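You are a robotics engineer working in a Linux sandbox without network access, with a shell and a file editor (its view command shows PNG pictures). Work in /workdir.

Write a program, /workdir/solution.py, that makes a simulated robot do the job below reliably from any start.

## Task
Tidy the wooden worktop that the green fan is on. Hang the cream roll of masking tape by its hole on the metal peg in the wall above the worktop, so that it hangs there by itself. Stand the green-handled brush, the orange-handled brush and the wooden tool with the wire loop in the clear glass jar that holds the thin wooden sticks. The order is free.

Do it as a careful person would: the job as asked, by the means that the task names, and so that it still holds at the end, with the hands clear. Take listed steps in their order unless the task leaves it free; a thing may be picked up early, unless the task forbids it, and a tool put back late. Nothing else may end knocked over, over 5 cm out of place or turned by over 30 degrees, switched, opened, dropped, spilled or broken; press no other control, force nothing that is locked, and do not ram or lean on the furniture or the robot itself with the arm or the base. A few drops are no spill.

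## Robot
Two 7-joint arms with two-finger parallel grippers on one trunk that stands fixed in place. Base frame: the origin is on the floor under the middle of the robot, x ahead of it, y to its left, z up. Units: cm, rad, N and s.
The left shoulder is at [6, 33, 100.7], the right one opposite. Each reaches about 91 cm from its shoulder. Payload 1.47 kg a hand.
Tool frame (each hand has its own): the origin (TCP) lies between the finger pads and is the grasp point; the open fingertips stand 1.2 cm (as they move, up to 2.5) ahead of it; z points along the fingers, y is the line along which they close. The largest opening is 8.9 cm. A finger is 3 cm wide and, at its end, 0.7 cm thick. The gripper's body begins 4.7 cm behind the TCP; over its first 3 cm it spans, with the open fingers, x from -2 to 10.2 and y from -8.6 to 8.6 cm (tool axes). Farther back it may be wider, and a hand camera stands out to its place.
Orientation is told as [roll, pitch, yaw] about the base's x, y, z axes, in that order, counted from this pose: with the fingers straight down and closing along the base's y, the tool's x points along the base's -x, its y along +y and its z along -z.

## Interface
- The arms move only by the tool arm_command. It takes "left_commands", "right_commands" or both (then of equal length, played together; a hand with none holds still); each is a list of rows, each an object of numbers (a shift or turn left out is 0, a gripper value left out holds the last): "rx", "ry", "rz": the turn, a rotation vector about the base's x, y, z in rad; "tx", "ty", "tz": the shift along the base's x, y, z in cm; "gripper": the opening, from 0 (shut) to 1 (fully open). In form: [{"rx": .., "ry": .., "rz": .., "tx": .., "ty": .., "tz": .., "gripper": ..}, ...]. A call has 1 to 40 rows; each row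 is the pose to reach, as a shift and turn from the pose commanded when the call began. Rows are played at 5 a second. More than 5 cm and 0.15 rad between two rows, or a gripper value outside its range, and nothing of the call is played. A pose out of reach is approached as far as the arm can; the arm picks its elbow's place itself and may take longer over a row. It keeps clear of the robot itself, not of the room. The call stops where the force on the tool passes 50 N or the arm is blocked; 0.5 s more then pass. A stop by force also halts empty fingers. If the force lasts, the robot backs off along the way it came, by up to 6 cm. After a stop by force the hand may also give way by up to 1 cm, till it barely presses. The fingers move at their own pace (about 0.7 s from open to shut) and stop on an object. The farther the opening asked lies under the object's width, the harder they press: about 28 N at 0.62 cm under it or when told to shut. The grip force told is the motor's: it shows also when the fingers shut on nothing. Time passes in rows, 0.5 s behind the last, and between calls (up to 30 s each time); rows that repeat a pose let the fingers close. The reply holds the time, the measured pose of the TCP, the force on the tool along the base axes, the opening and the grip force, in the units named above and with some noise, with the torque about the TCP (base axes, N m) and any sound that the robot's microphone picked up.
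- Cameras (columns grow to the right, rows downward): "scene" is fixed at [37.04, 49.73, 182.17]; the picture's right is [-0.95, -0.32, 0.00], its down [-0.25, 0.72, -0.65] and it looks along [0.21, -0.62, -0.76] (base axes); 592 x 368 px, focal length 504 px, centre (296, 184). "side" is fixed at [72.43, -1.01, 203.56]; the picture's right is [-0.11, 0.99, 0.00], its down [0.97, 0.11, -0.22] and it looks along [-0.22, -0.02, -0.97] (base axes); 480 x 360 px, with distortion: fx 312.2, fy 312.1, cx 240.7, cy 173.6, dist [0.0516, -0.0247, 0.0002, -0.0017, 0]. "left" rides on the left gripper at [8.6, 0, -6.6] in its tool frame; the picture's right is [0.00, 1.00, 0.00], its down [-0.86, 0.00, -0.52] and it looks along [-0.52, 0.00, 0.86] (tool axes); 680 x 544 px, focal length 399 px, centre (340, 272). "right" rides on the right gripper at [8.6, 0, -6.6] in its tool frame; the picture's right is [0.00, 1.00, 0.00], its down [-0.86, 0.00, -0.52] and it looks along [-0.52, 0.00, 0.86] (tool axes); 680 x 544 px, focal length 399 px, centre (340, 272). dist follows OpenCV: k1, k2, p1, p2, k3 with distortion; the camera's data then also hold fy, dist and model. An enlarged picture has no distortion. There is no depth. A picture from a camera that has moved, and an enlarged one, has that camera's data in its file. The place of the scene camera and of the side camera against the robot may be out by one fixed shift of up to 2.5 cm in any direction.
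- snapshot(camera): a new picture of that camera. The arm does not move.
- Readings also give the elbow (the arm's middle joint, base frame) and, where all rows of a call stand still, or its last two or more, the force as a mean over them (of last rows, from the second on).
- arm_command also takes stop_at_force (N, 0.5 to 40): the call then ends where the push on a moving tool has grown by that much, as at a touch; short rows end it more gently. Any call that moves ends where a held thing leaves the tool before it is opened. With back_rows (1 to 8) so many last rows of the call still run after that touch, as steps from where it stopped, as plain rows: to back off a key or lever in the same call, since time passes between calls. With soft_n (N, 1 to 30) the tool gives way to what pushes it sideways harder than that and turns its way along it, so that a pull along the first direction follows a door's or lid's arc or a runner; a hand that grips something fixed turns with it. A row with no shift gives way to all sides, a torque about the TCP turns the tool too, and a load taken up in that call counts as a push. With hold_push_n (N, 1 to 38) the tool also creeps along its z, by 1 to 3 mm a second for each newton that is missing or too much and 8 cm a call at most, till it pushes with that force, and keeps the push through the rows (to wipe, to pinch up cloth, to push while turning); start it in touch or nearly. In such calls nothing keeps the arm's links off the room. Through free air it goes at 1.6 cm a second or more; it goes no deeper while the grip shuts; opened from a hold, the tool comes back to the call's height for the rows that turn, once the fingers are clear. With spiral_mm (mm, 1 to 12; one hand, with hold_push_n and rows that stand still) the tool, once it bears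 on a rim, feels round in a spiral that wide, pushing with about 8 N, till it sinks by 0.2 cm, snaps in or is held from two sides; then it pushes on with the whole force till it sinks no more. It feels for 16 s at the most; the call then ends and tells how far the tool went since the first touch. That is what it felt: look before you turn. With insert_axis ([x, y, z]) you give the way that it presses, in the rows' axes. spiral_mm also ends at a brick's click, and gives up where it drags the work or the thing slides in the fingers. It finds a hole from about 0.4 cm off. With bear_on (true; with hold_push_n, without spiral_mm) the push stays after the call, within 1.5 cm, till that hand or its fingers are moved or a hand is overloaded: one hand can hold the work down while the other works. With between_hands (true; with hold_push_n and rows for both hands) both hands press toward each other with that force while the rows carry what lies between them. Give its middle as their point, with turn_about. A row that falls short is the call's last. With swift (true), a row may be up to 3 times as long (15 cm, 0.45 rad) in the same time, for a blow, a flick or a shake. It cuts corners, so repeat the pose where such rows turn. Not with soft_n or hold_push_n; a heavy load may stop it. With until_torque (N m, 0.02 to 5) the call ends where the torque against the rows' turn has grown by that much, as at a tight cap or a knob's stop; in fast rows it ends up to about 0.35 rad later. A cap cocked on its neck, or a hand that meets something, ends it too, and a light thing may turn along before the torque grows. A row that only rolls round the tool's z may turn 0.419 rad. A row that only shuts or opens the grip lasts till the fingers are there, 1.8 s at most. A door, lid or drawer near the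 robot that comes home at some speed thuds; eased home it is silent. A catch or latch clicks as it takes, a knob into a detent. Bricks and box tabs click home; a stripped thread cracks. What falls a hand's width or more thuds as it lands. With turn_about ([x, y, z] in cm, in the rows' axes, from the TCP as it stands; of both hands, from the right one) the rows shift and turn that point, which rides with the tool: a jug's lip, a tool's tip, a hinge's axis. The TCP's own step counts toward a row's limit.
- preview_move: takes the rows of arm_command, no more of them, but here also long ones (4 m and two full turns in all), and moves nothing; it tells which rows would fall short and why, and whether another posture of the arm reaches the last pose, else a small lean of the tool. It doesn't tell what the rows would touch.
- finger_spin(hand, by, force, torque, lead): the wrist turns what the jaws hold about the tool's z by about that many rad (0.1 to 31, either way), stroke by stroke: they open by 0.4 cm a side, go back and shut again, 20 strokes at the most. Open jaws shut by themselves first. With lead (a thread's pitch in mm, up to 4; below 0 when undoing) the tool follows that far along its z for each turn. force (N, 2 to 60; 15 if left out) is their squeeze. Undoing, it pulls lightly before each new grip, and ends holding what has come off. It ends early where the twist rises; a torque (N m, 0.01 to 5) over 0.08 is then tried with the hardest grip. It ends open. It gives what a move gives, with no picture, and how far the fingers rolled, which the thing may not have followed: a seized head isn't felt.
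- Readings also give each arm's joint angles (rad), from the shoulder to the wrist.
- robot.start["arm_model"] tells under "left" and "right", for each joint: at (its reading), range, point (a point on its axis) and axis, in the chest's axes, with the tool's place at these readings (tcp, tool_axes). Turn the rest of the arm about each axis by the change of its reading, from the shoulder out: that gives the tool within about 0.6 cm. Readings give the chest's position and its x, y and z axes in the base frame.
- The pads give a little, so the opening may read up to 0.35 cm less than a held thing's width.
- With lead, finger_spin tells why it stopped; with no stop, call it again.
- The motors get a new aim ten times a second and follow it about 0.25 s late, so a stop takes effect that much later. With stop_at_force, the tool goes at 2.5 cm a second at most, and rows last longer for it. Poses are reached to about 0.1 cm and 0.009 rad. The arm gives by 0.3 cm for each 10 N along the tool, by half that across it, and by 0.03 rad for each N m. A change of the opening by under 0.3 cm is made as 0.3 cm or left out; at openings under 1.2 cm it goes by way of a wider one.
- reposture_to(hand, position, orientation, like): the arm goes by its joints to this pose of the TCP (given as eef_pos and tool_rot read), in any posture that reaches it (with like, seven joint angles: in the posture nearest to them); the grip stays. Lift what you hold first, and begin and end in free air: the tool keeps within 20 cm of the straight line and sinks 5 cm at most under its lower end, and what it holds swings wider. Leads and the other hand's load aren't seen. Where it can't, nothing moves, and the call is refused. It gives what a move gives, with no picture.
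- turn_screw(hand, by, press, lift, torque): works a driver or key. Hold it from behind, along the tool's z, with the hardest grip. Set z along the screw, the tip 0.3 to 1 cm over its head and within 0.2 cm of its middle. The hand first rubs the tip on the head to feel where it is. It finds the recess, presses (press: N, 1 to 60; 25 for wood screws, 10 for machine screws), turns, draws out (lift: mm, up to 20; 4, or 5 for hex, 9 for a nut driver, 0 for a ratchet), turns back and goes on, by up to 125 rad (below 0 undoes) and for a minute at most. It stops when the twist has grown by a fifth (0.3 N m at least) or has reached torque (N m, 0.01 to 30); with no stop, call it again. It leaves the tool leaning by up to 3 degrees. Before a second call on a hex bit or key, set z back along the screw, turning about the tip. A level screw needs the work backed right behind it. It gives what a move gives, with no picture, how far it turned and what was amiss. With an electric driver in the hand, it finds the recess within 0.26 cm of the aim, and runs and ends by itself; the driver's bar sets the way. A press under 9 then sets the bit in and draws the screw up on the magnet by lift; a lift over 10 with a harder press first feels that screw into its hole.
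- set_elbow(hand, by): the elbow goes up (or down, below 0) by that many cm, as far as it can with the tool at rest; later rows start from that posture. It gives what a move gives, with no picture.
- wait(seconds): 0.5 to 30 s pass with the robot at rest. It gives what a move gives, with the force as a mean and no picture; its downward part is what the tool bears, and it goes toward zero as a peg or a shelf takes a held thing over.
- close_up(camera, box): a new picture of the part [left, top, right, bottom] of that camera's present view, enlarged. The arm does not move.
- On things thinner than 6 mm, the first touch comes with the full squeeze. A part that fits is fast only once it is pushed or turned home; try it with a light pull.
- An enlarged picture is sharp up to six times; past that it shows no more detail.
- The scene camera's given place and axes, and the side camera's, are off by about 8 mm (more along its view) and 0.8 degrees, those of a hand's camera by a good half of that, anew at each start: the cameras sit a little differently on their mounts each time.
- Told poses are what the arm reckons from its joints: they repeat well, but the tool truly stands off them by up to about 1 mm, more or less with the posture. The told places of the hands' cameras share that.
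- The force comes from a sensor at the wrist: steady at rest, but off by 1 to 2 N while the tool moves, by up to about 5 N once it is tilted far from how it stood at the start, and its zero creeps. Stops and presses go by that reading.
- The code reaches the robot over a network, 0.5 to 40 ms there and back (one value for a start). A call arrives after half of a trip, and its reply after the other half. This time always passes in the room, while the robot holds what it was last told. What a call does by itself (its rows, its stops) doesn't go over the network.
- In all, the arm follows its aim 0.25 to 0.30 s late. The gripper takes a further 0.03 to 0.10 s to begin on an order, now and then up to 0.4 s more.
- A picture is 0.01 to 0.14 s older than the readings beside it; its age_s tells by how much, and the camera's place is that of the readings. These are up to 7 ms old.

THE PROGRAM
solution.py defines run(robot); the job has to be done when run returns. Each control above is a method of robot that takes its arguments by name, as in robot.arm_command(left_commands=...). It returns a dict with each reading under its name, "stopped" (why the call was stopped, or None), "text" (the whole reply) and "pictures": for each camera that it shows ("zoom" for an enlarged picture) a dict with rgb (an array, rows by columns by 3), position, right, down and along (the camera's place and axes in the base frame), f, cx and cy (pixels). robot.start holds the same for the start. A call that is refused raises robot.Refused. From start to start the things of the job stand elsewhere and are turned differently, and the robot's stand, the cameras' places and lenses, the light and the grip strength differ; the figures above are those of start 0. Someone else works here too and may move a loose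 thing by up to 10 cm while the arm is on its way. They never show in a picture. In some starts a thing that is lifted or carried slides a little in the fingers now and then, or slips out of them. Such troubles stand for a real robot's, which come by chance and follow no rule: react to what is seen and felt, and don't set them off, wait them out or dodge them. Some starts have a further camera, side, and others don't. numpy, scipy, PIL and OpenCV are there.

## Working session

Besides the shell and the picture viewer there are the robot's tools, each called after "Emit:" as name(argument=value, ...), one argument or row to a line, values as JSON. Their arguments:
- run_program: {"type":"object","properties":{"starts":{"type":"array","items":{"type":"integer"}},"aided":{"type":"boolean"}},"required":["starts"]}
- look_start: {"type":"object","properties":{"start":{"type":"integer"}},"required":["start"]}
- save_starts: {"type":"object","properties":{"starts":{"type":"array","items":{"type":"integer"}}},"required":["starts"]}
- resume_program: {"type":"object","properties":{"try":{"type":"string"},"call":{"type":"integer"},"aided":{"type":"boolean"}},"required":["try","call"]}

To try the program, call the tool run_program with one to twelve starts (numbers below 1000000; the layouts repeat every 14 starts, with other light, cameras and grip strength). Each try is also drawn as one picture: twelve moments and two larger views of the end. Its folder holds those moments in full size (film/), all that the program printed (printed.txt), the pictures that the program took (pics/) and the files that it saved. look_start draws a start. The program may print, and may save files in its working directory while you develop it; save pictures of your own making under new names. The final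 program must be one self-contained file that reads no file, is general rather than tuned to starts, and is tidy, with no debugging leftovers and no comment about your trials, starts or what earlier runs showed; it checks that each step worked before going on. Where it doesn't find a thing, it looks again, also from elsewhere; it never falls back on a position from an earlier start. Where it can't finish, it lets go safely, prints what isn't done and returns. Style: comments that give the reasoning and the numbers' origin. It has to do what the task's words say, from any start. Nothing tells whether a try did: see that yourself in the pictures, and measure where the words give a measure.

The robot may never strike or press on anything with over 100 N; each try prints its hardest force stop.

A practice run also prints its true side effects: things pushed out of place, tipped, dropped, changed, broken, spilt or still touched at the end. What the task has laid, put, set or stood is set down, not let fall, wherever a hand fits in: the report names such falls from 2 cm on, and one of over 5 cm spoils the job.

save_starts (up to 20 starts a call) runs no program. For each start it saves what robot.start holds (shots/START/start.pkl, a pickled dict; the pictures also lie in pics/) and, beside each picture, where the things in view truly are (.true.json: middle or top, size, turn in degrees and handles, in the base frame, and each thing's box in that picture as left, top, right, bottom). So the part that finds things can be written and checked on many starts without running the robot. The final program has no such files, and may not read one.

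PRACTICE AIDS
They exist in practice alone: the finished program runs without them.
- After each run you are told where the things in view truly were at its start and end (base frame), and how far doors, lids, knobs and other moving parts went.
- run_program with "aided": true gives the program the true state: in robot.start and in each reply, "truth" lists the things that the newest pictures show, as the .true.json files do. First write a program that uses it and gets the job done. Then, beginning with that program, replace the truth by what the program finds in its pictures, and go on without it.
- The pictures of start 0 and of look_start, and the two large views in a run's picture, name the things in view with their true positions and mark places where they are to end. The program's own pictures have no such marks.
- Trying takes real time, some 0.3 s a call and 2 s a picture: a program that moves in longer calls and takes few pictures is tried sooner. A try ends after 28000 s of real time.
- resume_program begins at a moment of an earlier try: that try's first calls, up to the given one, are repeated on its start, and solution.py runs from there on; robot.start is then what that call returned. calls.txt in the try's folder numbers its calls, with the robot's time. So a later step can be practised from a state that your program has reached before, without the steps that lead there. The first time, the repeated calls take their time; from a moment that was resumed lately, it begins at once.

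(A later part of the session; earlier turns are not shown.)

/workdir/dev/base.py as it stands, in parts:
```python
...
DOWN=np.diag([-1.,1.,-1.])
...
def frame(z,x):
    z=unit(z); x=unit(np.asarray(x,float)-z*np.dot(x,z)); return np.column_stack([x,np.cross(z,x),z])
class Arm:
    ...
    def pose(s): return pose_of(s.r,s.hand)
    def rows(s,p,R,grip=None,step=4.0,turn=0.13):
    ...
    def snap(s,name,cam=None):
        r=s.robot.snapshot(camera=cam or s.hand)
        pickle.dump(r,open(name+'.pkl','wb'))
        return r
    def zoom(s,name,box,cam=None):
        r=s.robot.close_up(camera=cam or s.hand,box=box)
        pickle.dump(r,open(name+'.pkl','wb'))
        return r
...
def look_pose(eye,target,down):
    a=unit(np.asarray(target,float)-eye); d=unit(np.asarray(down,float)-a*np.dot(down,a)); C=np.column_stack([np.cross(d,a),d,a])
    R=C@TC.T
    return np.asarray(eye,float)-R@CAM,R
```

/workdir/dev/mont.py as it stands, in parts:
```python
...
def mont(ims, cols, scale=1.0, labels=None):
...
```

View /workdir/dev/m1.png

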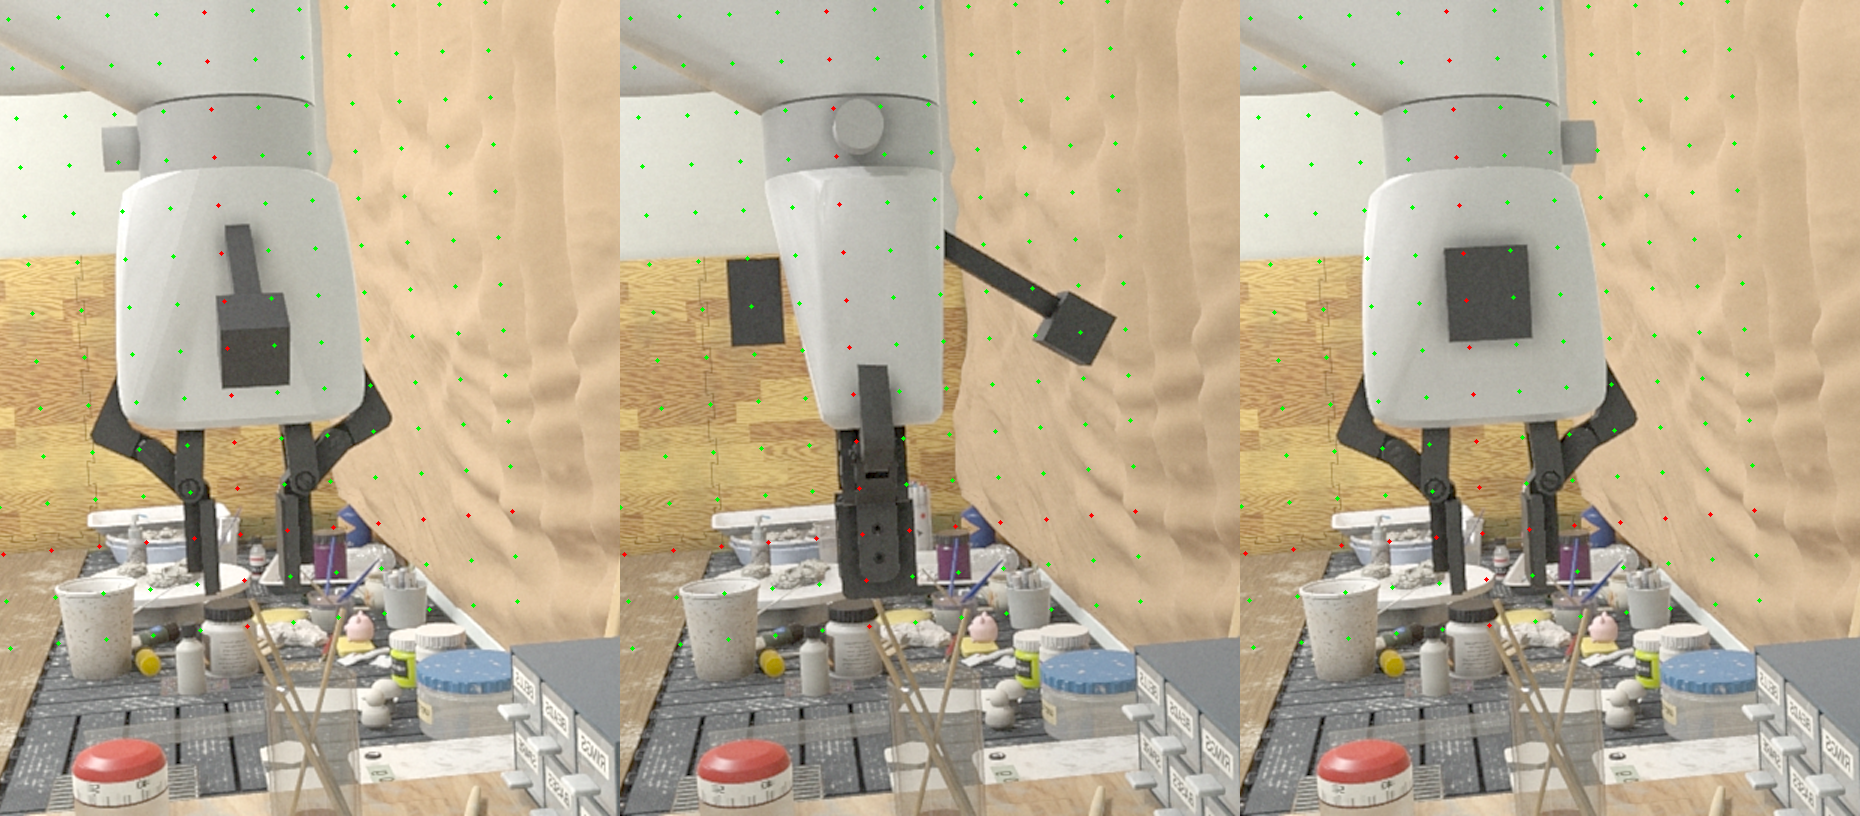

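View /workdir/dev/m2.png

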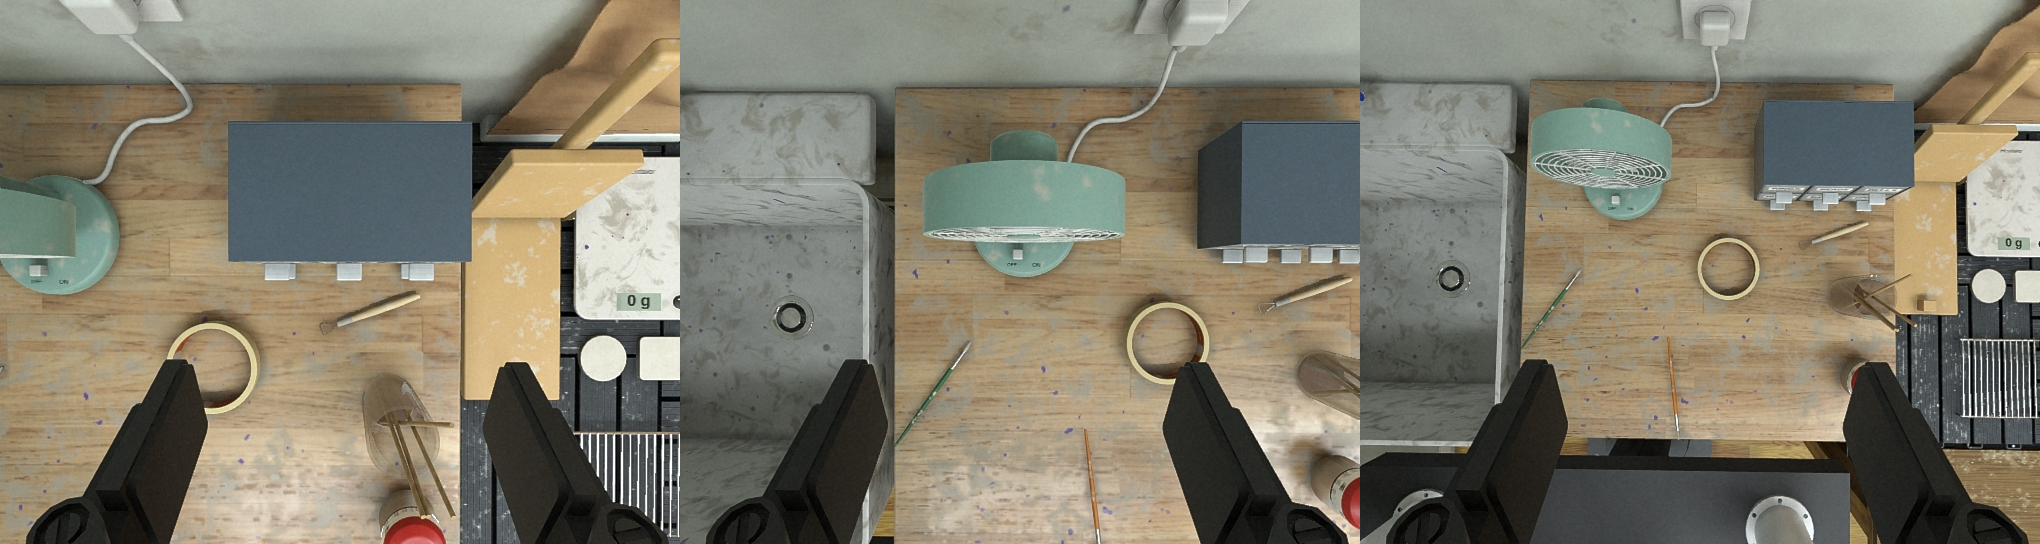

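```bash
cd /workdir; cat > dev/base2.py <<'E'
UP=np.array([0,0,1.])
Rz=lambda t:Rot.from_euler('z',t).as_matrix()
class Arm2(Arm):
    def path(s,poses,grip=None,step=3.0,turn=0.12,hold=1,**kw):
        p0,R0=s.pose(); rows=[]; pa,Ra=p0,R0
        for p,R in poses:
            w=Rot.from_matrix(R@Ra.T).as_rotvec(); d=np.asarray(p)-pa
            n=int(max(1,np.ceil(np.linalg.norm(d)/step),np.ceil(np.linalg.norm(w)/turn)))
            for i in range(1,n+1): rows.append((pa+d*i/n,Rot.from_rotvec(w*i/n).as_matrix()@Ra))
            pa,Ra=np.asarray(p,float),R
        rows+=[rows[-1]]*hold
        while rows:
            p0,R0=s.pose(); k=40
            for i,(p,R) in enumerate(rows[:40]):
                if np.linalg.norm(Rot.from_matrix(R@R0.T).as_rotvec())>2.6: k=i;break
            cmd=[dict(zip(('tx','ty','tz','rx','ry','rz'),map(float,np.r_[p-p0,Rot.from_matrix(R@R0.T).as_rotvec()]))) for p,R in rows[:k]]
            if grip is not None:
                for c in cmd: c['gripper']=grip/8.9
            s.r=s.robot.arm_command(**{s.hand+'_commands':cmd},**kw); rows=rows[k:]
            if s.r['stopped']: break
        pp,RR=s.pose()
        print('t',s.r['clock'],'to',np.round(pa,2),'err',np.round(pp-pa,2),round(float(np.linalg.norm(Rot.from_matrix(Ra@RR.T).as_rotvec())),3),s.r['stopped'],'w',s.r[s.hand+'_gripper_width'],s.r[s.hand+'_gripper_force'],'F',s.r[s.hand+'_wrist_force'],s.r[s.hand+'_joint angles'])
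        return s.r
    def grip(s,w,n=3):
        s.r=s.robot.arm_command(**{s.hand+'_commands':[dict(gripper=w/8.9)]*n})
        print('grip',w,'->',s.r[s.hand+'_gripper_width'],s.r[s.hand+'_gripper_force'],s.r[s.hand+'_wrist_force'],s.r['stopped'])
    def yaw_path(s,R):
        p0,R0=s.pose(); a=np.arctan2(R0[1,1],R0[0,1]); b=np.arctan2(R[1,1],R[0,1])
        d=(b-a+np.pi)%(2*np.pi)-np.pi; j=s.r[s.hand+'_joint angles'][6]
        if abs(j-d)>3.0 and abs(j-(d-2*np.pi*np.sign(d)))<abs(j-d): d-=2*np.pi*np.sign(d)
        return d
    def travel(s,p,R,grip=None):
        p0,R0=s.pose(); d=s.yaw_path(R); w=Rot.from_matrix(Rz(-d)@R@R0.T).as_rotvec()
        return s.path([(p0+(p-p0)*a,Rz(d*a)@Rot.from_rotvec(w*a).as_matrix()@R0) for a in np.linspace(0,1,9)[1:]],grip)
def thing(r,name):
    for o in r['truth']:
        if o['name']==name and 'centre' in o: return o
def show(r,names):
    for o in r['truth']:
        if any(n in o['name'] for n in names): print('    ',o['name'],o.get('centre',o.get('top')),o.get('yaw'),o.get('tilt'),o.get('foot_top_z'))
E
cat dev/base.py dev/base2.py > solution.py; cat >> solution.py <<'E'
def run(robot):
    a=Arm2(robot); T=robot.start
    jar=np.array([o['top'] for o in T['truth'] if o['name']=='stick jar' and 'top' in o][0])
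    tape=np.array(thing(T,'masking tape roll')['centre'])
    # touch heights
    spot=tape+[-14,2,0]
    for al in (0,15,30,45):
        al=np.radians(al); b=np.array([0,1.,0]); R=frame(b*np.sin(al)-UP*np.cos(al),b*np.cos(al)+UP*np.sin(al))
        low=(R@[-1.5,0,2.55])[2]
        a.travel(np.r_[spot[:2],100],R,grip=2.4); a.path([(np.r_[spot[:2],87.6-low],R)])
        a.path([(np.r_[spot[:2],86.5-low],R)],step=0.1,stop_at_force=3)
        p,RR=a.pose(); print('TOUCH',al,p[2],(p+RR@[-1.5,0,2.55])[2], a.r['text'][:300])
        a.path([(np.r_[spot[:2],100],R)])
    for name,s,off in (('wire loop tool',8.6,[0.3,1.5]),('worn green brush',11,[-0.8,1.5]),('worn orange brush',11,[0.5,1.7])):
        o=thing(T,name); L=o['size'][0]; y=np.radians(o['yaw']); b=np.array([np.cos(y),np.sin(y),0])*(-1 if 'loop' in name else 1)
        c=np.array(o['centre']); g=c+b*(L/2-s); g[2]=87.05
        al=np.radians(45); R=frame(b*np.sin(al)-UP*np.cos(al),b*np.cos(al)+UP*np.sin(al))
        K=np.array([-1.5,0,2.55])
        p0,R0=a.pose(); a.path([(np.r_[p0[:2],112],R0)])
        a.travel(np.r_[c[:2],112]-np.r_[b[:2],0]*3,frame(np.array([0,0,-1.])+b*0.6,b),grip=8.9)
        a.snap(name[5:9]+'0'); a.zoom(name[5:9]+'0z',[170,136,510,408])
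        a.path([(g-R@K+UP*10,R)],grip=2.6); a.path([(g-R@K+UP*0.6,R)])
        a.path([(g-R@K-UP*0.6,R)],step=0.1,stop_at_force=3)
        p,_=a.pose(); print('corner',p+R@K)
        a.path([(p+UP*0.05,R)]); a.grip(0); show(a.snap(name[5:9]+'1'),[name])
        a.path([(p+UP*24,R)]); show(a.snap(name[5:9]+'2'),[name])
        h=np.array([0,-1.,0]); Rm=frame(-UP,-h)
        a.travel(np.r_[jar[:2]-h[:2]*14,116],Rm); show(a.snap(name[5:9]+'3'),[name])
        Ri=frame(h*np.cos(al)-UP*np.sin(al),-UP*np.cos(al)-h*np.sin(al))
        K2=K+np.array([0.21,0,-0.21])
        q=np.r_[jar[:2]+off,87.5+s]
        a.path([(q+UP*12-Ri@K2,Ri)]); show(a.snap(name[5:9]+'4'),[name,'dowel','jar'])
        a.path([(q+UP*max(0.3,97.0-q[2])-Ri@K2,Ri)],step=0.5,stop_at_force=3); show(a.snap(name[5:9]+'5'),[name,'dowel','jar'])
        robot.snapshot(camera='scene')
        a.grip(1.8); show(a.snap(name[5:9]+'6'),[name,'dowel','jar'])
        p,_=a.pose(); a.path([(p-Ri[:,2]*8,Ri),(p-Ri[:,2]*8+UP*8,Ri)]); show(a.snap(name[5:9]+'7'),[name,'dowel','jar'])
        a.path([look_pose(jar+[0,0,33],jar,[0,-1,0])],grip=8.9); show(a.zoom(name[5:9]+'8',[227,181,453,363]),[name,'dowel','jar'])
E
```

```text
(no output)
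```

Emit:
run_program(
  starts=[7],
  aided=true,
)

```text
start 7: the program crashed; ended at 50 s after 26 calls; force stops 0; side effects: none; picture: runs/004_start7/film.png
truly, at the start (base frame, cm): masking tape roll middle [48.8, -27.0, 87.9], turned -90.0 degrees; wall peg top [76.5, 0.0, 127.5], turned -90.0 degrees; worn green brush middle [49.1, -9.0, 87.3], turned 133.0 degrees; stick jar top [44.8, -46.0, 87.5], turned -90.0 degrees; worn orange brush middle [40.0, 1.0, 87.3], turned 170.0 degrees; wire loop tool middle [60.9, -23.1, 87.4], turned -21.0 degrees; tap spout middle [66.7, 37.5, 113.0], turned to 0.0 degrees (shut 0.0, open 60.0)
truly, at the end (base frame, cm): masking tape roll middle [48.8, -27.0, 87.9], turned -90.0 degrees; wall peg top [76.5, 0.0, 127.5], turned -90.0 degrees; worn green brush middle [49.1, -9.0, 87.3], turned 133.0 degrees; stick jar top [44.8, -46.0, 87.5], turned -90.0 degrees; worn orange brush middle [40.0, 1.0, 87.3], turned 170.0 degrees; wire loop tool middle [60.9, -23.1, 87.4], turned -21.0 degrees; small rings drawer middle [65.5, -34.7, 93.6], slid to 0.0 (shut 0.0, open 8.5); fan rotor middle [62.8, -10.0, 100.5], turned to -0.0 degrees (shut 0.0, open 360.0); small drying fan middle [63.0, -10.0, 98.0], turned -90.0 degrees; small hooks drawer middle [65.5, -34.7, 88.8], slid to 0.0 (shut 0.0, open 8.5); small drying fan plug middle [78.8, -24.0, 103.0], turned -90.0 degrees; fan switch middle [59.2, -9.3, 89.6], slid to 0.0 (shut 0.0, open 1.4); small drying fan cord middle [75.1, -20.9, 90.4]; small beads drawer middle [65.5, -41.5, 93.6], slid to 0.0 (shut 0.0, open 8.5); findings chest middle [66.0, -41.5, 91.9], turned -90.0 degrees; small bases drawer middle [65.5, -41.5, 88.8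], slid to 0.0 (shut 0.0, open 8.5)
truly, parts that move: tap spout turns from 0 (shut) to 60 (open) degrees: 0 at the start, 0 to 0 on the way, 0 at the end; dial turns from 0 (shut) to 355 (open) degrees: 0 at the start, 0 to 0 on the way, 0 at the end; top drawer slides from 0 (shut) to 445 (open) mm: 0 at the start, 0 to 0 on the way, 0 at the end; fan switch slides from 0 (shut) to 14 (open) mm: 0 at the start, 0 to 0 on the way, 0 at the end; fan rotor turns from 0 (shut) to 360 (open) degrees: -0 at the start, -0 to -0 on the way, -0 at the end; small rings drawer slides from 0 (shut) to 85 (open) mm: 0 at the start, 0 to 0 on the way, 0 at the end; small beads drawer slides from 0 (shut) to 85 (open) mm: 0 at the start, 0 to 0 on the way, 0 at the end; small hooks drawer slides from 0 (shut) to 85 (open) mm: 0 at the start, 0 to 0 on the way, 0 at the end
] err [-0.02  0.06  0.04] 0.002 None w 2.36 0.1 F [-0.4, 0.0, 0.3] [0.564, -0.773, -0.712, 2.632, 0.342, 1.164, -1.702]
t 28.9 to [ 34.8  -25.    90.46] err [-0.01 -0.14 -0.  ] 0.003 None w 2.36 0.0 F [0.0, 0.4, 0.5] [0.654, -0.62, -0.895, 2.773, 0.391, 0.93, -1.941]
t 31.3 to [ 34.8  -25.    89.36] err [ 0.02 -0.01  0.48] 0.002 stopped in row 9 (right hand): the force on the tool changed by as much as was asked; the commanded pose now lies on the row's line, as far along as the tool got w 2.36 0.0 F [0.1, -0.2, 0.6] [0.672, -0.606, -0.909, 2.779, 0.401, 0.911, -1.958]
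TOUCH 0.7853981633974483 89.84 86.97741141286286 clock: 31.3
left_eef_pos: [32.73, 33.02, 122.94]
left_tool_rot: [0.0, -0.002, -0.002]
left_wrist_force: [0.0, 0.3, -0.2]
left_ft_torque: [-0.05, 0.0, 0.0]
left_gripper_width: 8.89
left_gripper_force: 0.0
left_joint angles: [1.014, -0.689, -0.485, 1.733, -0.335, 2.014, -2.663]
left_elbow: [0.1, 47.12
t 32.9 to [ 34.8 -25.  100. ] err [-0.04 -0.03  0.01] 0.004 None w 2.36 0.0 F [-0.2, 0.1, 0.4] [0.555, -0.775, -0.705, 2.634, 0.342, 1.161, -1.707]
t 34.4 to [ 34.76 -25.03 112.  ] err [ 0.05 -0.01  0.02] 0.0 None w 2.36 0.1 F [-0.3, 0.2, 0.2] [0.574, -0.801, -0.597, 2.346, 0.367, 1.41, -1.504]
t 37.5 to [ 63.7  -24.18 112.  ] err [-7.17 -0.19  0.  ] 0.301 None w 8.89 0.0 F [-0.5, 0.2, 0.3] [0.143, 0.852, -0.766, 0.445, 1.018, 2.442, -2.409]
t 38.4 to [ 64.25 -24.39  99.91] err [-7.53  0.02 11.72] 0.337 None w 2.62 0.0 F [0.0, 0.4, 0.4] [0.084, 0.899, -0.698, 0.344, 1.028, 2.459, -2.363]
t 40.1 to [ 64.25 -24.39  90.51] err [-5.91  0.04 15.7 ] 0.26 None w 2.62 0.0 F [-0.3, 0.1, 0.2] [0.084, 0.983, -0.621, 0.36, 0.935, 2.409, -2.463]
Traceback (most recent call last):
  File "solution.py", line 105, in run
    a.path([(g-R@K-UP*0.6,R)],step=0.1,stop_at_force=3)
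    ~~~~~~^^^^^^^^^^^^^^^^^^^^^^^^^^^^^^^^^^^^^^^^^^^^^
  File "solution.py", line 61, in path
    s.r=s.robot.arm_command(**{s.hand+'_commands':cmd},**kw); rows=rows[k:]
        ~~~~~~~~~~~~~~~~~~~^^^^^^^^^^^^^^^^^^^^^^^^^^^^^^^^^
Refused: row 1 steps farther than a row can; nothing moved
```

```bash
cd /workdir; grep -E "^TOUCH|^t " runs/004_start7/printed.txt | cut -c1-250 | head -22; sed -i "s/for al in (0,15,30,45):/for al in ():/; s/('worn green brush',11,\[-0.8,1.5\]),//" solution.py
```

```text
t 4.0 to [ 34.8 -25.  100. ] err [-0.05 -0.06 -0.02] 0.004 None w 2.36 0.0 F [-0.1, 0.4, 0.2] [0.464, -0.628, -0.155, 2.496, -0.099, 1.271, -1.203]
t 5.5 to [ 34.8  -25.    90.15] err [0.06 0.04 0.01] 0.005 None w 2.36 0.0 F [-0.5, 0.1, 0.2] [0.461, -0.522, -0.187, 2.714, -0.112, 0.948, -1.21]
t 7.9 to [ 34.8  -25.    89.05] err [0.05 0.06 0.46] 0.003 stopped in row 9 (right hand): the force on the tool changed by as much as was asked; the commanded pose now lies on the row's line, as far along as the tool got w 2.36 0.0 F [-0.4, 0.3, 0.3]
TOUCH 0.0 89.51 86.9570102019864 clock: 7.9
t 9.5 to [ 34.8 -25.  100. ] err [-0.01 -0.03  0.05] 0.003 None w 2.36 0.2 F [-0.1, 0.3, 0.2] [0.463, -0.627, -0.157, 2.492, -0.094, 1.272, -1.21]
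t 11.8 to [ 34.8 -25.  100. ] err [ 0.05  0.03 -0.06] 0.008 None w 2.36 0.1 F [-0.2, 0.3, 0.3] [0.48, -0.702, -0.321, 2.555, 0.049, 1.199, -1.358]
t 13.3 to [ 34.8  -25.    90.45] err [-0.1  -0.05 -0.02] 0.006 None w 2.36 0.1 F [-0.2, 0.1, 0.2] [0.489, -0.602, -0.386, 2.768, 0.058, 0.897, -1.438]
t 15.8 to [ 34.8  -25.    89.35] err [0.08 0.01 0.45] 0.004 stopped in row 10 (right hand): the force on the tool changed by as much as was asked; the commanded pose now lies on the row's line, as far along as the tool got w 2.36 0.1 F [-0.3, 0.2, 1.
TOUCH 0.2617993877991494 89.8 86.94850236968635 clock: 15.8
t 17.3 to [ 34.8 -25.  100. ] err [-0.07  0.01 -0.02] 0.004 None w 2.36 0.0 F [-0.3, 0.2, 0.2] [0.48, -0.702, -0.325, 2.552, 0.052, 1.208, -1.368]
t 19.6 to [ 34.8 -25.  100. ] err [-0.03 -0.04  0.04] 0.007 None w 2.36 0.0 F [-0.4, 0.3, 0.3] [0.513, -0.745, -0.508, 2.594, 0.197, 1.175, -1.524]
t 21.2 to [ 34.8  -25.    90.56] err [ 0.04 -0.06 -0.02] 0.003 None w 2.36 0.2 F [0.0, 0.1, 0.4] [0.55, -0.63, -0.62, 2.786, 0.229, 0.887, -1.691]
t 23.5 to [ 34.8  -25.    89.46] err [0.03 0.03 0.47] 0.003 stopped in row 9 (right hand): the force on the tool changed by as much as was asked; the commanded pose now lies on the row's line, as far along as the tool got w 2.36 0.1 F [-0.4, -0.2, 1.
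TOUCH 0.5235987755982988 89.93 86.97161437143559 clock: 23.5
t 25.1 to [ 34.8 -25.  100. ] err [-0.02  0.01 -0.04] 0.006 None w 2.36 0.0 F [0.1, 0.2, 0.4] [0.508, -0.747, -0.503, 2.599, 0.199, 1.169, -1.525]
t 27.4 to [ 34.8 -25.  100. ] err [-0.02  0.06  0.04] 0.002 None w 2.36 0.1 F [-0.4, 0.0, 0.3] [0.564, -0.773, -0.712, 2.632, 0.342, 1.164, -1.702]
t 28.9 to [ 34.8  -25.    90.46] err [-0.01 -0.14 -0.  ] 0.003 None w 2.36 0.0 F [0.0, 0.4, 0.5] [0.654, -0.62, -0.895, 2.773, 0.391, 0.93, -1.941]
t 31.3 to [ 34.8  -25.    89.36] err [ 0.02 -0.01  0.48] 0.002 stopped in row 9 (right hand): the force on the tool changed by as much as was asked; the commanded pose now lies on the row's line, as far along as the tool got w 2.36 0.0 F [0.1, -0.2, 
TOUCH 0.7853981633974483 89.84 86.97741141286286 clock: 31.3
t 32.9 to [ 34.8 -25.  100. ] err [-0.04 -0.03  0.01] 0.004 None w 2.36 0.0 F [-0.2, 0.1, 0.4] [0.555, -0.775, -0.705, 2.634, 0.342, 1.161, -1.707]
t 34.4 to [ 34.76 -25.03 112.  ] err [ 0.05 -0.01  0.02] 0.0 None w 2.36 0.1 F [-0.3, 0.2, 0.2] [0.574, -0.801, -0.597, 2.346, 0.367, 1.41, -1.504]
t 37.5 to [ 63.7  -24.18 112.  ] err [-7.17 -0.19  0.  ] 0.301 None w 8.89 0.0 F [-0.5, 0.2, 0.3] [0.143, 0.852, -0.766, 0.445, 1.018, 2.442, -2.409]
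```

Emit:
run_program(
  starts=[8],
  aided=true,
)

```text
start 8: the program ran to its end; ended at 68 s after 50 calls; force stops 0; side effects: none; picture: runs/005_start8/film.png
truly, at the start (base frame, cm): masking tape roll middle [53.8, -22.0, 87.9], turned -90.0 degrees; wall peg top [81.5, 5.0, 127.5], turned -90.0 degrees; worn green brush middle [51.8, 5.7, 87.3], turned -168.0 degrees; stick jar top [49.8, -41.0, 87.5], turned -90.0 degrees; worn orange brush middle [31.1, -8.8, 87.3], turned 134.0 degrees; wire loop tool middle [40.5, -22.5, 87.4], turned -82.0 degrees; tap spout middle [71.7, 42.5, 113.0], turned to 0.0 degrees (shut 0.0, open 60.0)
truly, at the end (base frame, cm): masking tape roll middle [53.8, -22.0, 87.9], turned -90.0 degrees; wall peg top [81.5, 5.0, 127.5], turned -90.0 degrees; worn green brush middle [51.8, 5.7, 87.3], turned -168.0 degrees; stick jar top [50.1, -41.8, 87.5], turned -92.0 degrees; worn orange brush middle [50.1, -42.1, 95.0], turned 90.0 degrees; wire loop tool middle [51.2, -41.3, 93.1], turned -47.0 degrees; wooden dowel middle [49.2, -43.0, 94.9], turned -168.0 degrees; wooden dowel middle [50.6, -42.7, 94.4], turned -34.0 degrees; wooden dowel middle [49.4, -42.1, 94.4], turned -162.0 degrees; wooden dowel middle [49.0, -42.0, 94.4], turned -161.0 degrees; stick jar middle [50.1, -41.8, 92.3], turned -92.0 degrees; dial middle [37.0, -43.0, 91.8], turned to 0.0 degrees (shut 0.0, open 355.0); small brass bell middle [67.3, -42.4, 93.2], turned -90.0 degrees; kitchen timer middle [37.0, -43.0, 88.7], turned -90.0 degrees; wooden bead middle [67.3, -35.6, 93.1], turned -90.0 degrees; small bells drawer middle [70.5, -43.3, 93.6], slid to 0.0 (shut 0.0, open 8.5)
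truly, parts that move: tap spout turns from 0 (shut) to 60 (open) degrees: 0 at the start, 0 to 0 on the way, 0 at the end; dial turns from 0 (shut) to 355 (open) degrees: 0 at the start, 0 to 0 on the way, 0 at the end; top drawer slides from 0 (shut) to 445 (open) mm: 0 at the start, 0 to 0 on the way, 0 at the end; fan rotor turns from 0 (shut) to 360 (open) degrees: -0 at the start, -0 to -0 on the way, -0 at the end; small rings drawer slides from 0 (shut) to 85 (open) mm: 0 at the start, 0 to 0 on the way, 0 at the end; small hooks drawer slides from 0 (shut) to 85 (open) mm: 0 at the start, 0 to 0 on the way, 0 at the end; small beads drawer slides from 0 (shut) to 85 (open) mm: 0 at the start, 0 to 0 on the way, 0 at the end; small bells drawer slides from 0 (shut) to 85 (open) mm: 0 at the start, 0 to 0 on the way, 0 at the end
07.4] -116.0 91 [99.4, 115.4]
     wooden dowel [49.2, -43.0, 94.9] -166.0 67 [87.5, 102.3]
     wooden dowel [49.0, -41.8, 94.4] -161.0 65 [87.5, 101.2]
     wooden dowel [49.2, -42.1, 94.3] -161.0 64 [87.5, 101.1]
     wooden dowel [50.5, -42.8, 94.4] -37.0 65 [87.5, 101.2]
     stick jar [50.1, -41.8, 92.3] -91.0 0 [87.0, 97.5]
t 61.0 to [ 50.3  -36.73  99.54] err [ 0.01 -0.01 -0.06] 0.003 None w 0.59 20.9 F [0.2, -0.1, 0.1] [0.363, 0.017, -0.084, 2.07, -0.763, 1.391, -1.012]
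     stick jar [50.1, -41.8, 87.5] -91.0 None None
     worn orange brush [50.3, -39.4, 95.7] -92.0 92 [87.7, 103.7]
     wooden dowel [49.5, -42.0, 94.4] -163.0 66 [87.5, 101.3]
     wooden dowel [49.0, -41.9, 94.4] -161.0 65 [87.5, 101.3]
     wooden dowel [49.2, -42.8, 94.9] -169.0 67 [87.5, 102.3]
     wooden dowel [50.6, -42.6, 94.4] -34.0 65 [87.5, 101.3]
     stick jar [50.1, -41.8, 92.3] -91.0 0 [87.0, 97.6]
grip 1.8 -> 1.8 0.0 [0.4, 0.3, 0.5] None
     stick jar [50.1, -41.8, 87.5] -92.0 None None
     worn orange brush [50.1, -42.1, 95.0] 90.0 69 [87.4, 102.6]
     wooden dowel [49.0, -42.0, 94.4] -161.0 65 [87.5, 101.3]
     wooden dowel [49.4, -42.1, 94.4] -162.0 65 [87.5, 101.3]
     wooden dowel [49.2, -43.0, 94.9] -168.0 68 [87.5, 102.3]
     wooden dowel [50.6, -42.7, 94.4] -34.0 65 [87.5, 101.2]
     stick jar [50.1, -41.8, 92.3] -92.0 0 [87.0, 97.5]
t 64.4 to [ 50.31 -31.08 113.14] err [ 0.01 -0.02  0.01] 0.003 None w 1.8 0.1 F [0.3, 0.2, 0.3] [0.433, 0.03, -0.002, 1.679, -0.712, 1.768, -1.164]
     stick jar [50.1, -41.8, 87.5] -92.0 None None
     worn orange brush [50.1, -42.1, 95.0] 90.0 69 [87.4, 102.6]
     wooden dowel [49.0, -42.0, 94.4] -161.0 65 [87.5, 101.3]
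     wooden dowel [49.4, -42.1, 94.4] -162.0 65 [87.5, 101.3]
     wooden dowel [49.2, -43.0, 94.9] -168.0 68 [87.5, 102.3]
     wooden dowel [50.6, -42.7, 94.4] -34.0 65 [87.5, 101.2]
     stick jar [50.1, -41.8, 92.3] -92.0 0 [87.0, 97.5]
t 67.7 to [ 49.8  -44.94 110.4 ] err [ 0.04 -0.01  0.09] 0.003 None w 8.87 0.0 F [0.1, 0.5, 0.3] [-0.012, 0.115, -0.559, 1.571, 0.524, 1.766, -2.122]
     stick jar [50.1, -41.8, 87.5] -92.0 None None
     worn orange brush [50.1, -42.1, 95.0] 90.0 69 [87.4, 102.6]
     wooden dowel [49.2, -43.0, 94.9] -168.0 68 [87.5, 102.3]
     wooden dowel [50.6, -42.7, 94.4] -34.0 65 [87.5, 101.2]
     wooden dowel [49.4, -42.1, 94.4] -162.0 65 [87.5, 101.3]
     wooden dowel [49.0, -42.0, 94.4] -161.0 65 [87.5, 101.3]
     stick jar [50.1, -41.8, 92.3] -92.0 0 [87.0, 97.5]
```

```bash
cd /workdir; grep -v dowel runs/005_start8/printed.txt | cut -c1-170 | head -52; python3 - <<'E'
import sys; sys.path.insert(0,'dev')
from base import *; from mont import mont
D='runs/005_start8/'
def L(n): return list(pickle.load(open(D+n+'.pkl','rb'))['pictures'].values())[0]['rgb'][...,::-1]
ns=['loop1','loop3','loop4','loop5','loop6','loop8','oran1','oran3','oran4','oran5','oran6','oran8']
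cv2.imwrite('dev/m1.png',mont([L(n) for n in ns],4,0.75,ns))
E
```

```text
t 2.4 to [ 26.61 -17.85 112.  ] err [ 0.04 -0.01 -0.03] 0.0 None w 8.87 0.0 F [0.0, 0.1, 0.1] [0.85, -0.733, -0.127, 2.211, -0.086, 1.66, -2.393]
t 6.3 to [ 40.92 -25.47 112.  ] err [-0.03 -0.03  0.04] 0.003 None w 8.87 0.0 F [-0.2, 0.2, 0.1] [0.48, -0.419, -0.482, 2.042, 0.349, 1.538, -1.695]
t 8.1 to [ 41.   -26.06  99.91] err [-0.02  0.04 -0.05] 0.005 None w 2.57 0.1 F [0.0, 0.3, 0.0] [0.492, -0.321, -0.675, 2.34, 0.565, 1.339, -2.054]
t 9.7 to [ 41.   -26.06  90.51] err [ 0.02 -0.06  0.05] 0.003 None w 2.57 0.0 F [-0.1, 0.3, 0.2] [0.52, -0.124, -0.733, 2.447, 0.707, 1.197, -2.316]
t 12.3 to [ 41.   -26.06  89.31] err [0.05 0.02 0.52] 0.003 stopped in row 10 (right hand): the force on the tool changed by as much as was asked; the commanded pose now 
corner [ 40.94666924 -25.30476347  86.96621754]
t 13.2 to [ 41.05 -26.04  89.88] err [ 0.    0.02 -0.05] 0.003 None w 2.57 0.1 F [0.0, 0.3, 0.3] [0.522, -0.101, -0.733, 2.45, 0.724, 1.187, -2.339]
grip 0 -> 0.71 22.1 [0.0, 0.5, 0.0] None
     wire loop tool [40.5, -22.5, 87.4] -81.0 1 [86.8, 88.0]
t 17.4 to [ 41.05 -26.04 113.83] err [-0.03 -0.05  0.11] 0.005 None w 0.71 21.6 F [0.0, 0.4, -0.3] [0.478, -0.38, -0.616, 2.018, 0.548, 1.63, -1.808]
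     wire loop tool [40.5, -22.5, 111.6] -81.0 2 [110.9, 112.2]
t 19.8 to [ 49.8 -27.  116. ] err [-0.02  0.07 -0.07] 0.007 None w 0.71 21.7 F [0.1, 0.1, -0.1] [0.499, -0.082, -0.342, 1.573, -0.021, 1.646, -1.414]
     wire loop tool [49.7, -26.1, 111.7] -89.0 43 [107.4, 115.9]
t 21.9 to [ 50.1  -36.93 108.84] err [ 0.07 -0.03  0.02] 0.007 None w 0.71 21.7 F [0.3, 0.2, -0.1] [0.525, -0.049, -0.22, 1.894, -0.756, 1.588, -1.164]
     stick jar [49.8, -41.0, 87.5] -90.0 None None
     wire loop tool [50.1, -39.4, 105.2] -57.0 89 [99.4, 110.9]
     stick jar [49.8, -41.0, 92.3] -90.0 0 [87.0, 97.5]
t 26.8 to [ 50.1  -36.93  97.74] err [ 0.02 -0.08  1.6 ] 0.001 stopped in row 22 (right hand): the force on the tool changed by as much as was asked; the commanded pose n
     stick jar [50.1, -41.8, 87.5] -91.0 None None
     wire loop tool [50.1, -39.6, 95.7] 90.0 92 [89.9, 101.4]
     stick jar [50.1, -41.8, 92.3] -91.0 0 [87.0, 97.5]
grip 1.8 -> 1.84 0.0 [0.3, 0.2, 0.1] None
     stick jar [50.1, -41.8, 87.5] -91.0 None None
     wire loop tool [50.2, -40.9, 93.2] -87.0 78 [87.5, 98.9]
     stick jar [50.1, -41.8, 92.3] -91.0 0 [87.0, 97.5]
t 30.2 to [ 50.12 -31.34 113.01] err [-0.08  0.07  0.06] 0.004 None w 1.84 0.1 F [0.3, 0.2, 0.0] [0.562, 0.017, -0.134, 1.696, -0.71, 1.759, -1.161]
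     stick jar [50.1, -41.8, 87.5] -91.0 None None
     wire loop tool [50.2, -40.9, 93.2] -87.0 78 [87.5, 98.9]
     stick jar [50.1, -41.8, 92.3] -91.0 0 [87.0, 97.5]
t 33.4 to [ 49.8  -44.94 110.4 ] err [ 0.03 -0.09  0.01] 0.008 None w 8.87 0.0 F [0.1, 0.4, 0.0] [0.113, 0.127, -0.696, 1.571, 0.534, 1.772, -2.136]
     stick jar [50.1, -41.8, 87.5] -91.0 None None
     wire loop tool [50.2, -40.9, 93.2] -87.0 78 [87.5, 98.9]
     stick jar [50.1, -41.8, 92.3] -91.0 0 [87.0, 97.5]
t 34.4 to [ 49.83 -45.03 112.  ] err [ 0.03  0.03 -0.02] 0.001 None w 8.87 0.0 F [0.1, 0.3, 0.1] [0.103, 0.136, -0.696, 1.517, 0.541, 1.815, -2.121]
t 38.3 to [ 33.18 -10.96 112.  ] err [-0.07  0.03  0.01] 0.005 None w 8.87 0.0 F [0.2, 0.1, 0.1] [0.565, -0.321, -0.19, 1.983, 0.443, 1.679, -1.941]
t 40.1 to [ 33.7  -11.49  99.91] err [-0.01 -0.02 -0.02] 0.004 None w 2.57 0.0 F [0.1, 0.3, 0.2] [0.539, -0.176, -0.297, 2.243, 0.614, 1.524, -2.253]
t 41.7 to [ 33.7  -11.49  90.51] err [ 0.02 -0.03  0.02] 0.002 None w 2.57 0.1 F [0.3, 0.2, 0.3] [0.539, -0.03, -0.288, 2.361, 0.677, 1.33, -2.431]
t 44.2 to [ 33.7  -11.49  89.31] err [0.08 0.   0.52] 0.002 stopped in row 10 (right hand): the force on the tool changed by as much as was asked; the commanded pose now 
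corner [ 33.26424247 -10.95591745  86.96621754]
t 45.1 to [ 33.78 -11.49  89.88] err [-0.02  0.01 -0.05] 0.004 None w 2.57 0.1 F [0.1, 0.4, 0.2] [0.538, -0.012, -0.286, 2.365, 0.684, 1.319, -2.454]
grip 0 -> 0.59 21.7 [0.1, 0.3, 0.1] None
     worn orange brush [31.1, -8.8, 87.3] 134.0 1 [86.9, 87.7]
t 49.3 to [ 33.78 -11.49 113.83] err [-0.02  0.    0.02] 0.005 None w 0.59 20.9 F [0.2, 0.2, 0.1] [0.515, -0.222, -0.283, 1.911, 0.627, 1.838, -2.047]
     worn orange brush [31.1, -8.8, 111.3] 134.0 1 [111.0, 111.7]
t 53.2 to [ 49.8 -27.  116. ] err [0.05 0.02 0.05] 0.01 None w 0.59 20.8 F [-0.1, 0.3, 0.1] [0.344, -0.08, -0.192, 1.573, -0.019, 1.641, -1.414]
     worn orange brush [49.9, -26.1, 111.5] 89.0 46 [105.5, 117.5]
t 55.4 to [ 50.3  -36.73 111.24] err [-0.06  0.03 -0.  ] 0.005 None w 0.59 21.6 F [0.3, 0.4, 0.3] [0.386, -0.044, -0.075, 1.824, -0.742, 1.639, -1.206]
     stick jar [50.1, -41.8, 87.5] -91.0 None None
     worn orange brush [50.2, -39.2, 107.4] -116.0 91 [99.4, 115.4]
     stick jar [50.1, -41.8, 92.3] -91.0 0 [87.0, 97.5]
t 61.0 to [ 50.3  -36.73  99.54] err [ 0.01 -0.01 -0.06] 0.003 None w 0.59 20.9 F [0.2, -0.1, 0.1] [0.363, 0.017, -0.084, 2.07, -0.763, 1.391, -1.012]
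     stick jar [50.1, -41.8, 87.5] -91.0 None None
```

View /workdir/dev/m1.png

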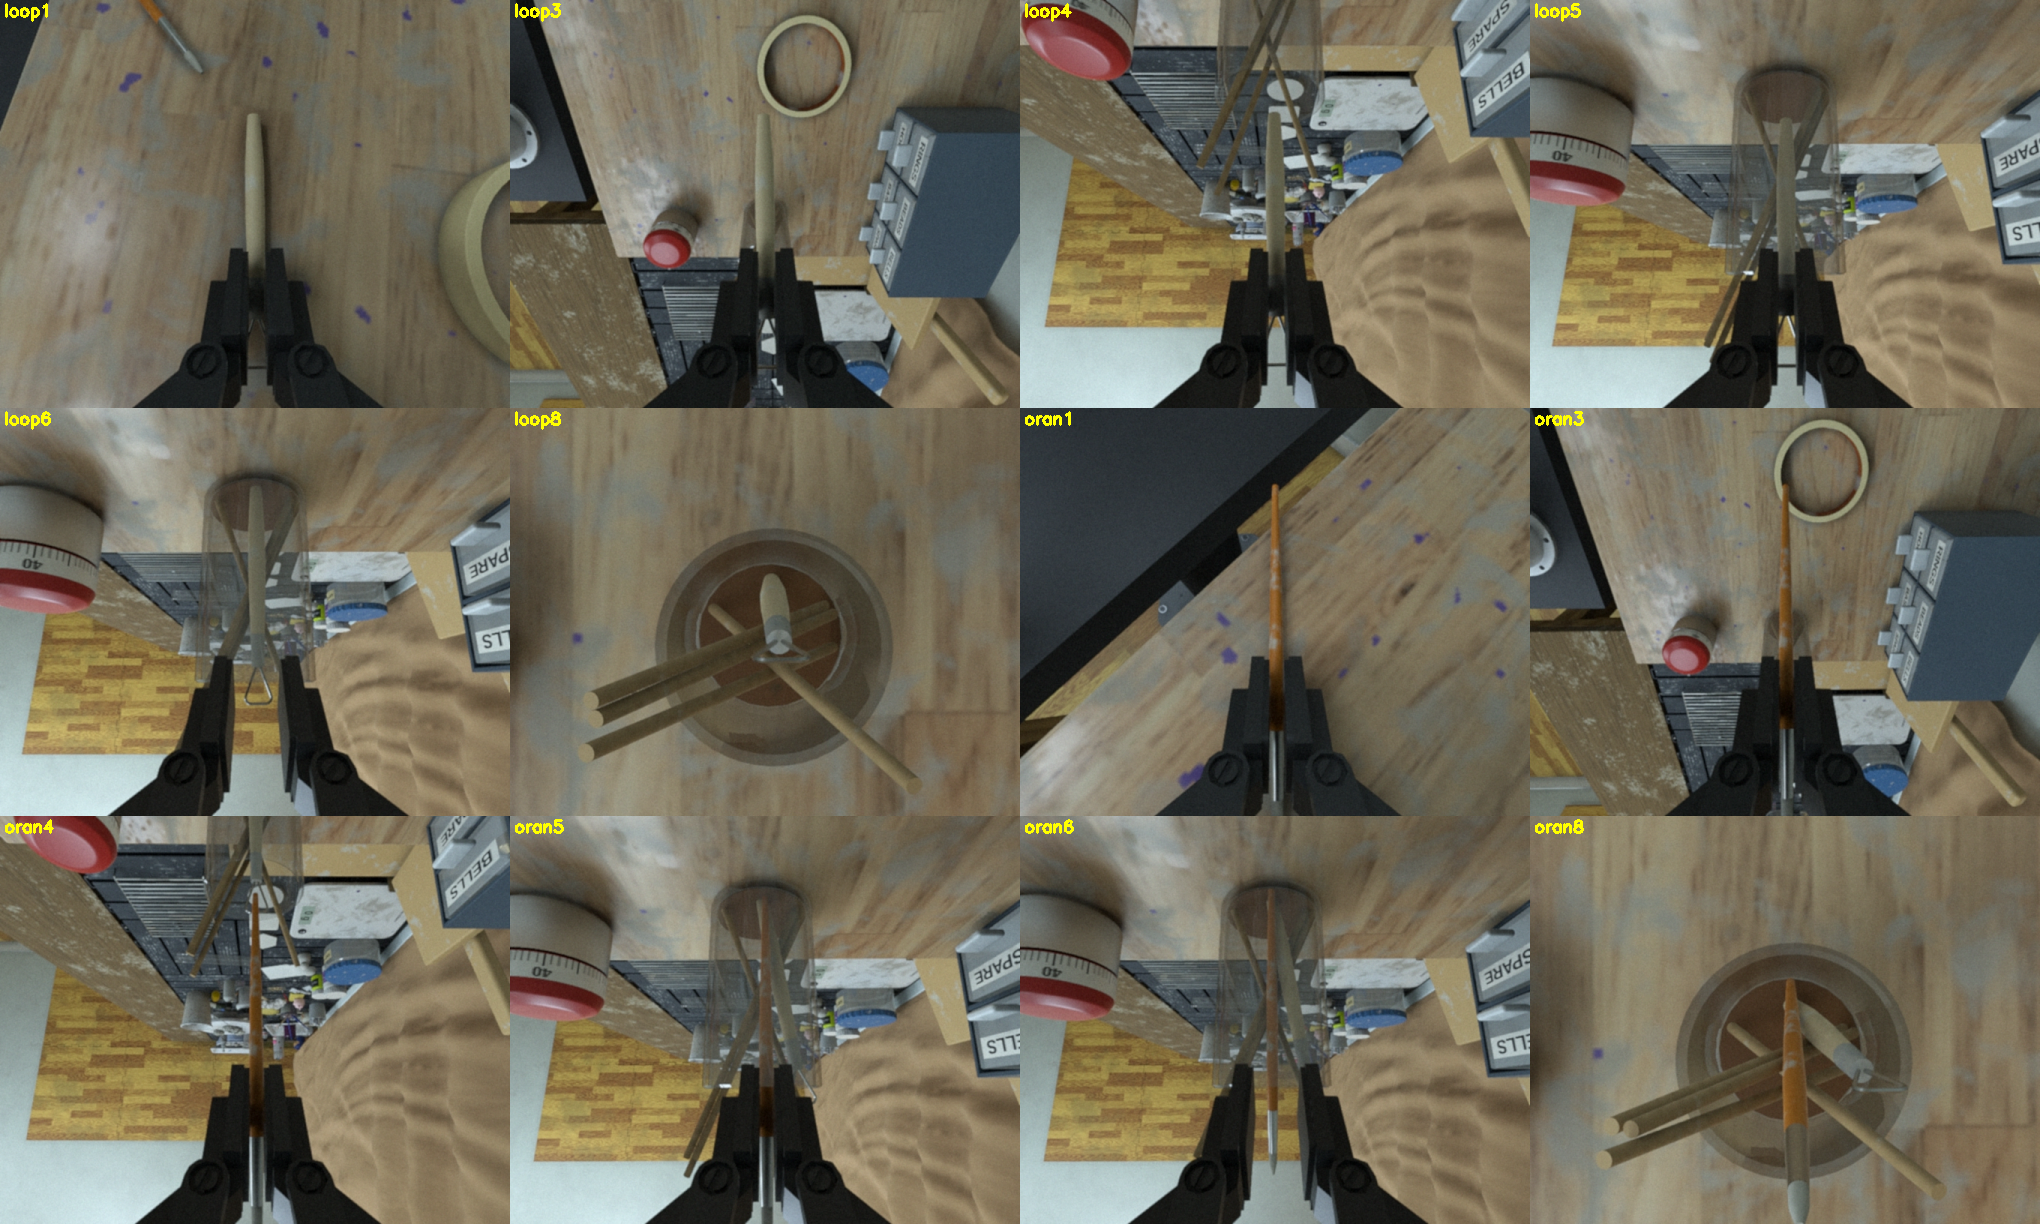

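```bash
cd /workdir; cat dev/base.py dev/base2.py > solution.py; cat >> solution.py <<'E'
def run(robot):
    a=Arm2(robot); l=Arm2(robot,'left'); T=robot.start
    jar=np.array([o['top'] for o in T['truth'] if o['name']=='stick jar' and 'top' in o][0])
    C=jar+[5,24,-0.5]
    data={'start':T,'views':[]}
    def shot(tag,box=None):
        r=robot.close_up(camera='right',box=box) if box else robot.snapshot(camera='right')
        data['views'].append((tag,list(r['pictures'].values())[0],a.r['right_gripper_width'],a.pose(),r['truth']))
    def look(tag,eye,target,down,box=None):
        a.travel(*look_pose(np.array(eye,float),target,down)); a.path([a.pose()],hold=1); shot(tag,box)
    if T['left_eef_pos'][1]<25: l.path([([32.7,33,123],DOWN)])
    p,R=a.pose(); a.path([(p+[4,10,0],R)],hold=3); shot('second')
    look('s1',C+[-22,16,46],C+[0,5,0],[0.7,-0.7,0])
    look('s2',C+[-8,14,46],C+[-6,10,0],[0,-1,0])
    look('s3',C+[6,10,46],C+[0,8,0],[-1,0,0])
    look('s4',C+[6,-16,46],C+[-2,-12,0],[-1,0,0])
    look('s5',C+[-16,-24,44],C+[-6,-6,0],[-1,-0.3,0])
    look('jar',jar+[0,0,33],jar,[0,-1,0],[227,181,453,363])
    a.path([(a.pose()[0]+[0,0,12],a.pose()[1])])
    look('w1',C+[-14,-12,52],C+[30,0,36],[0,0,-1])
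    look('w2',C+[-14,10,52],C+[30,8,36],[0,0,-1])
    pickle.dump(data,open('data.pkl','wb'))
E
```

```text
(no output)
```

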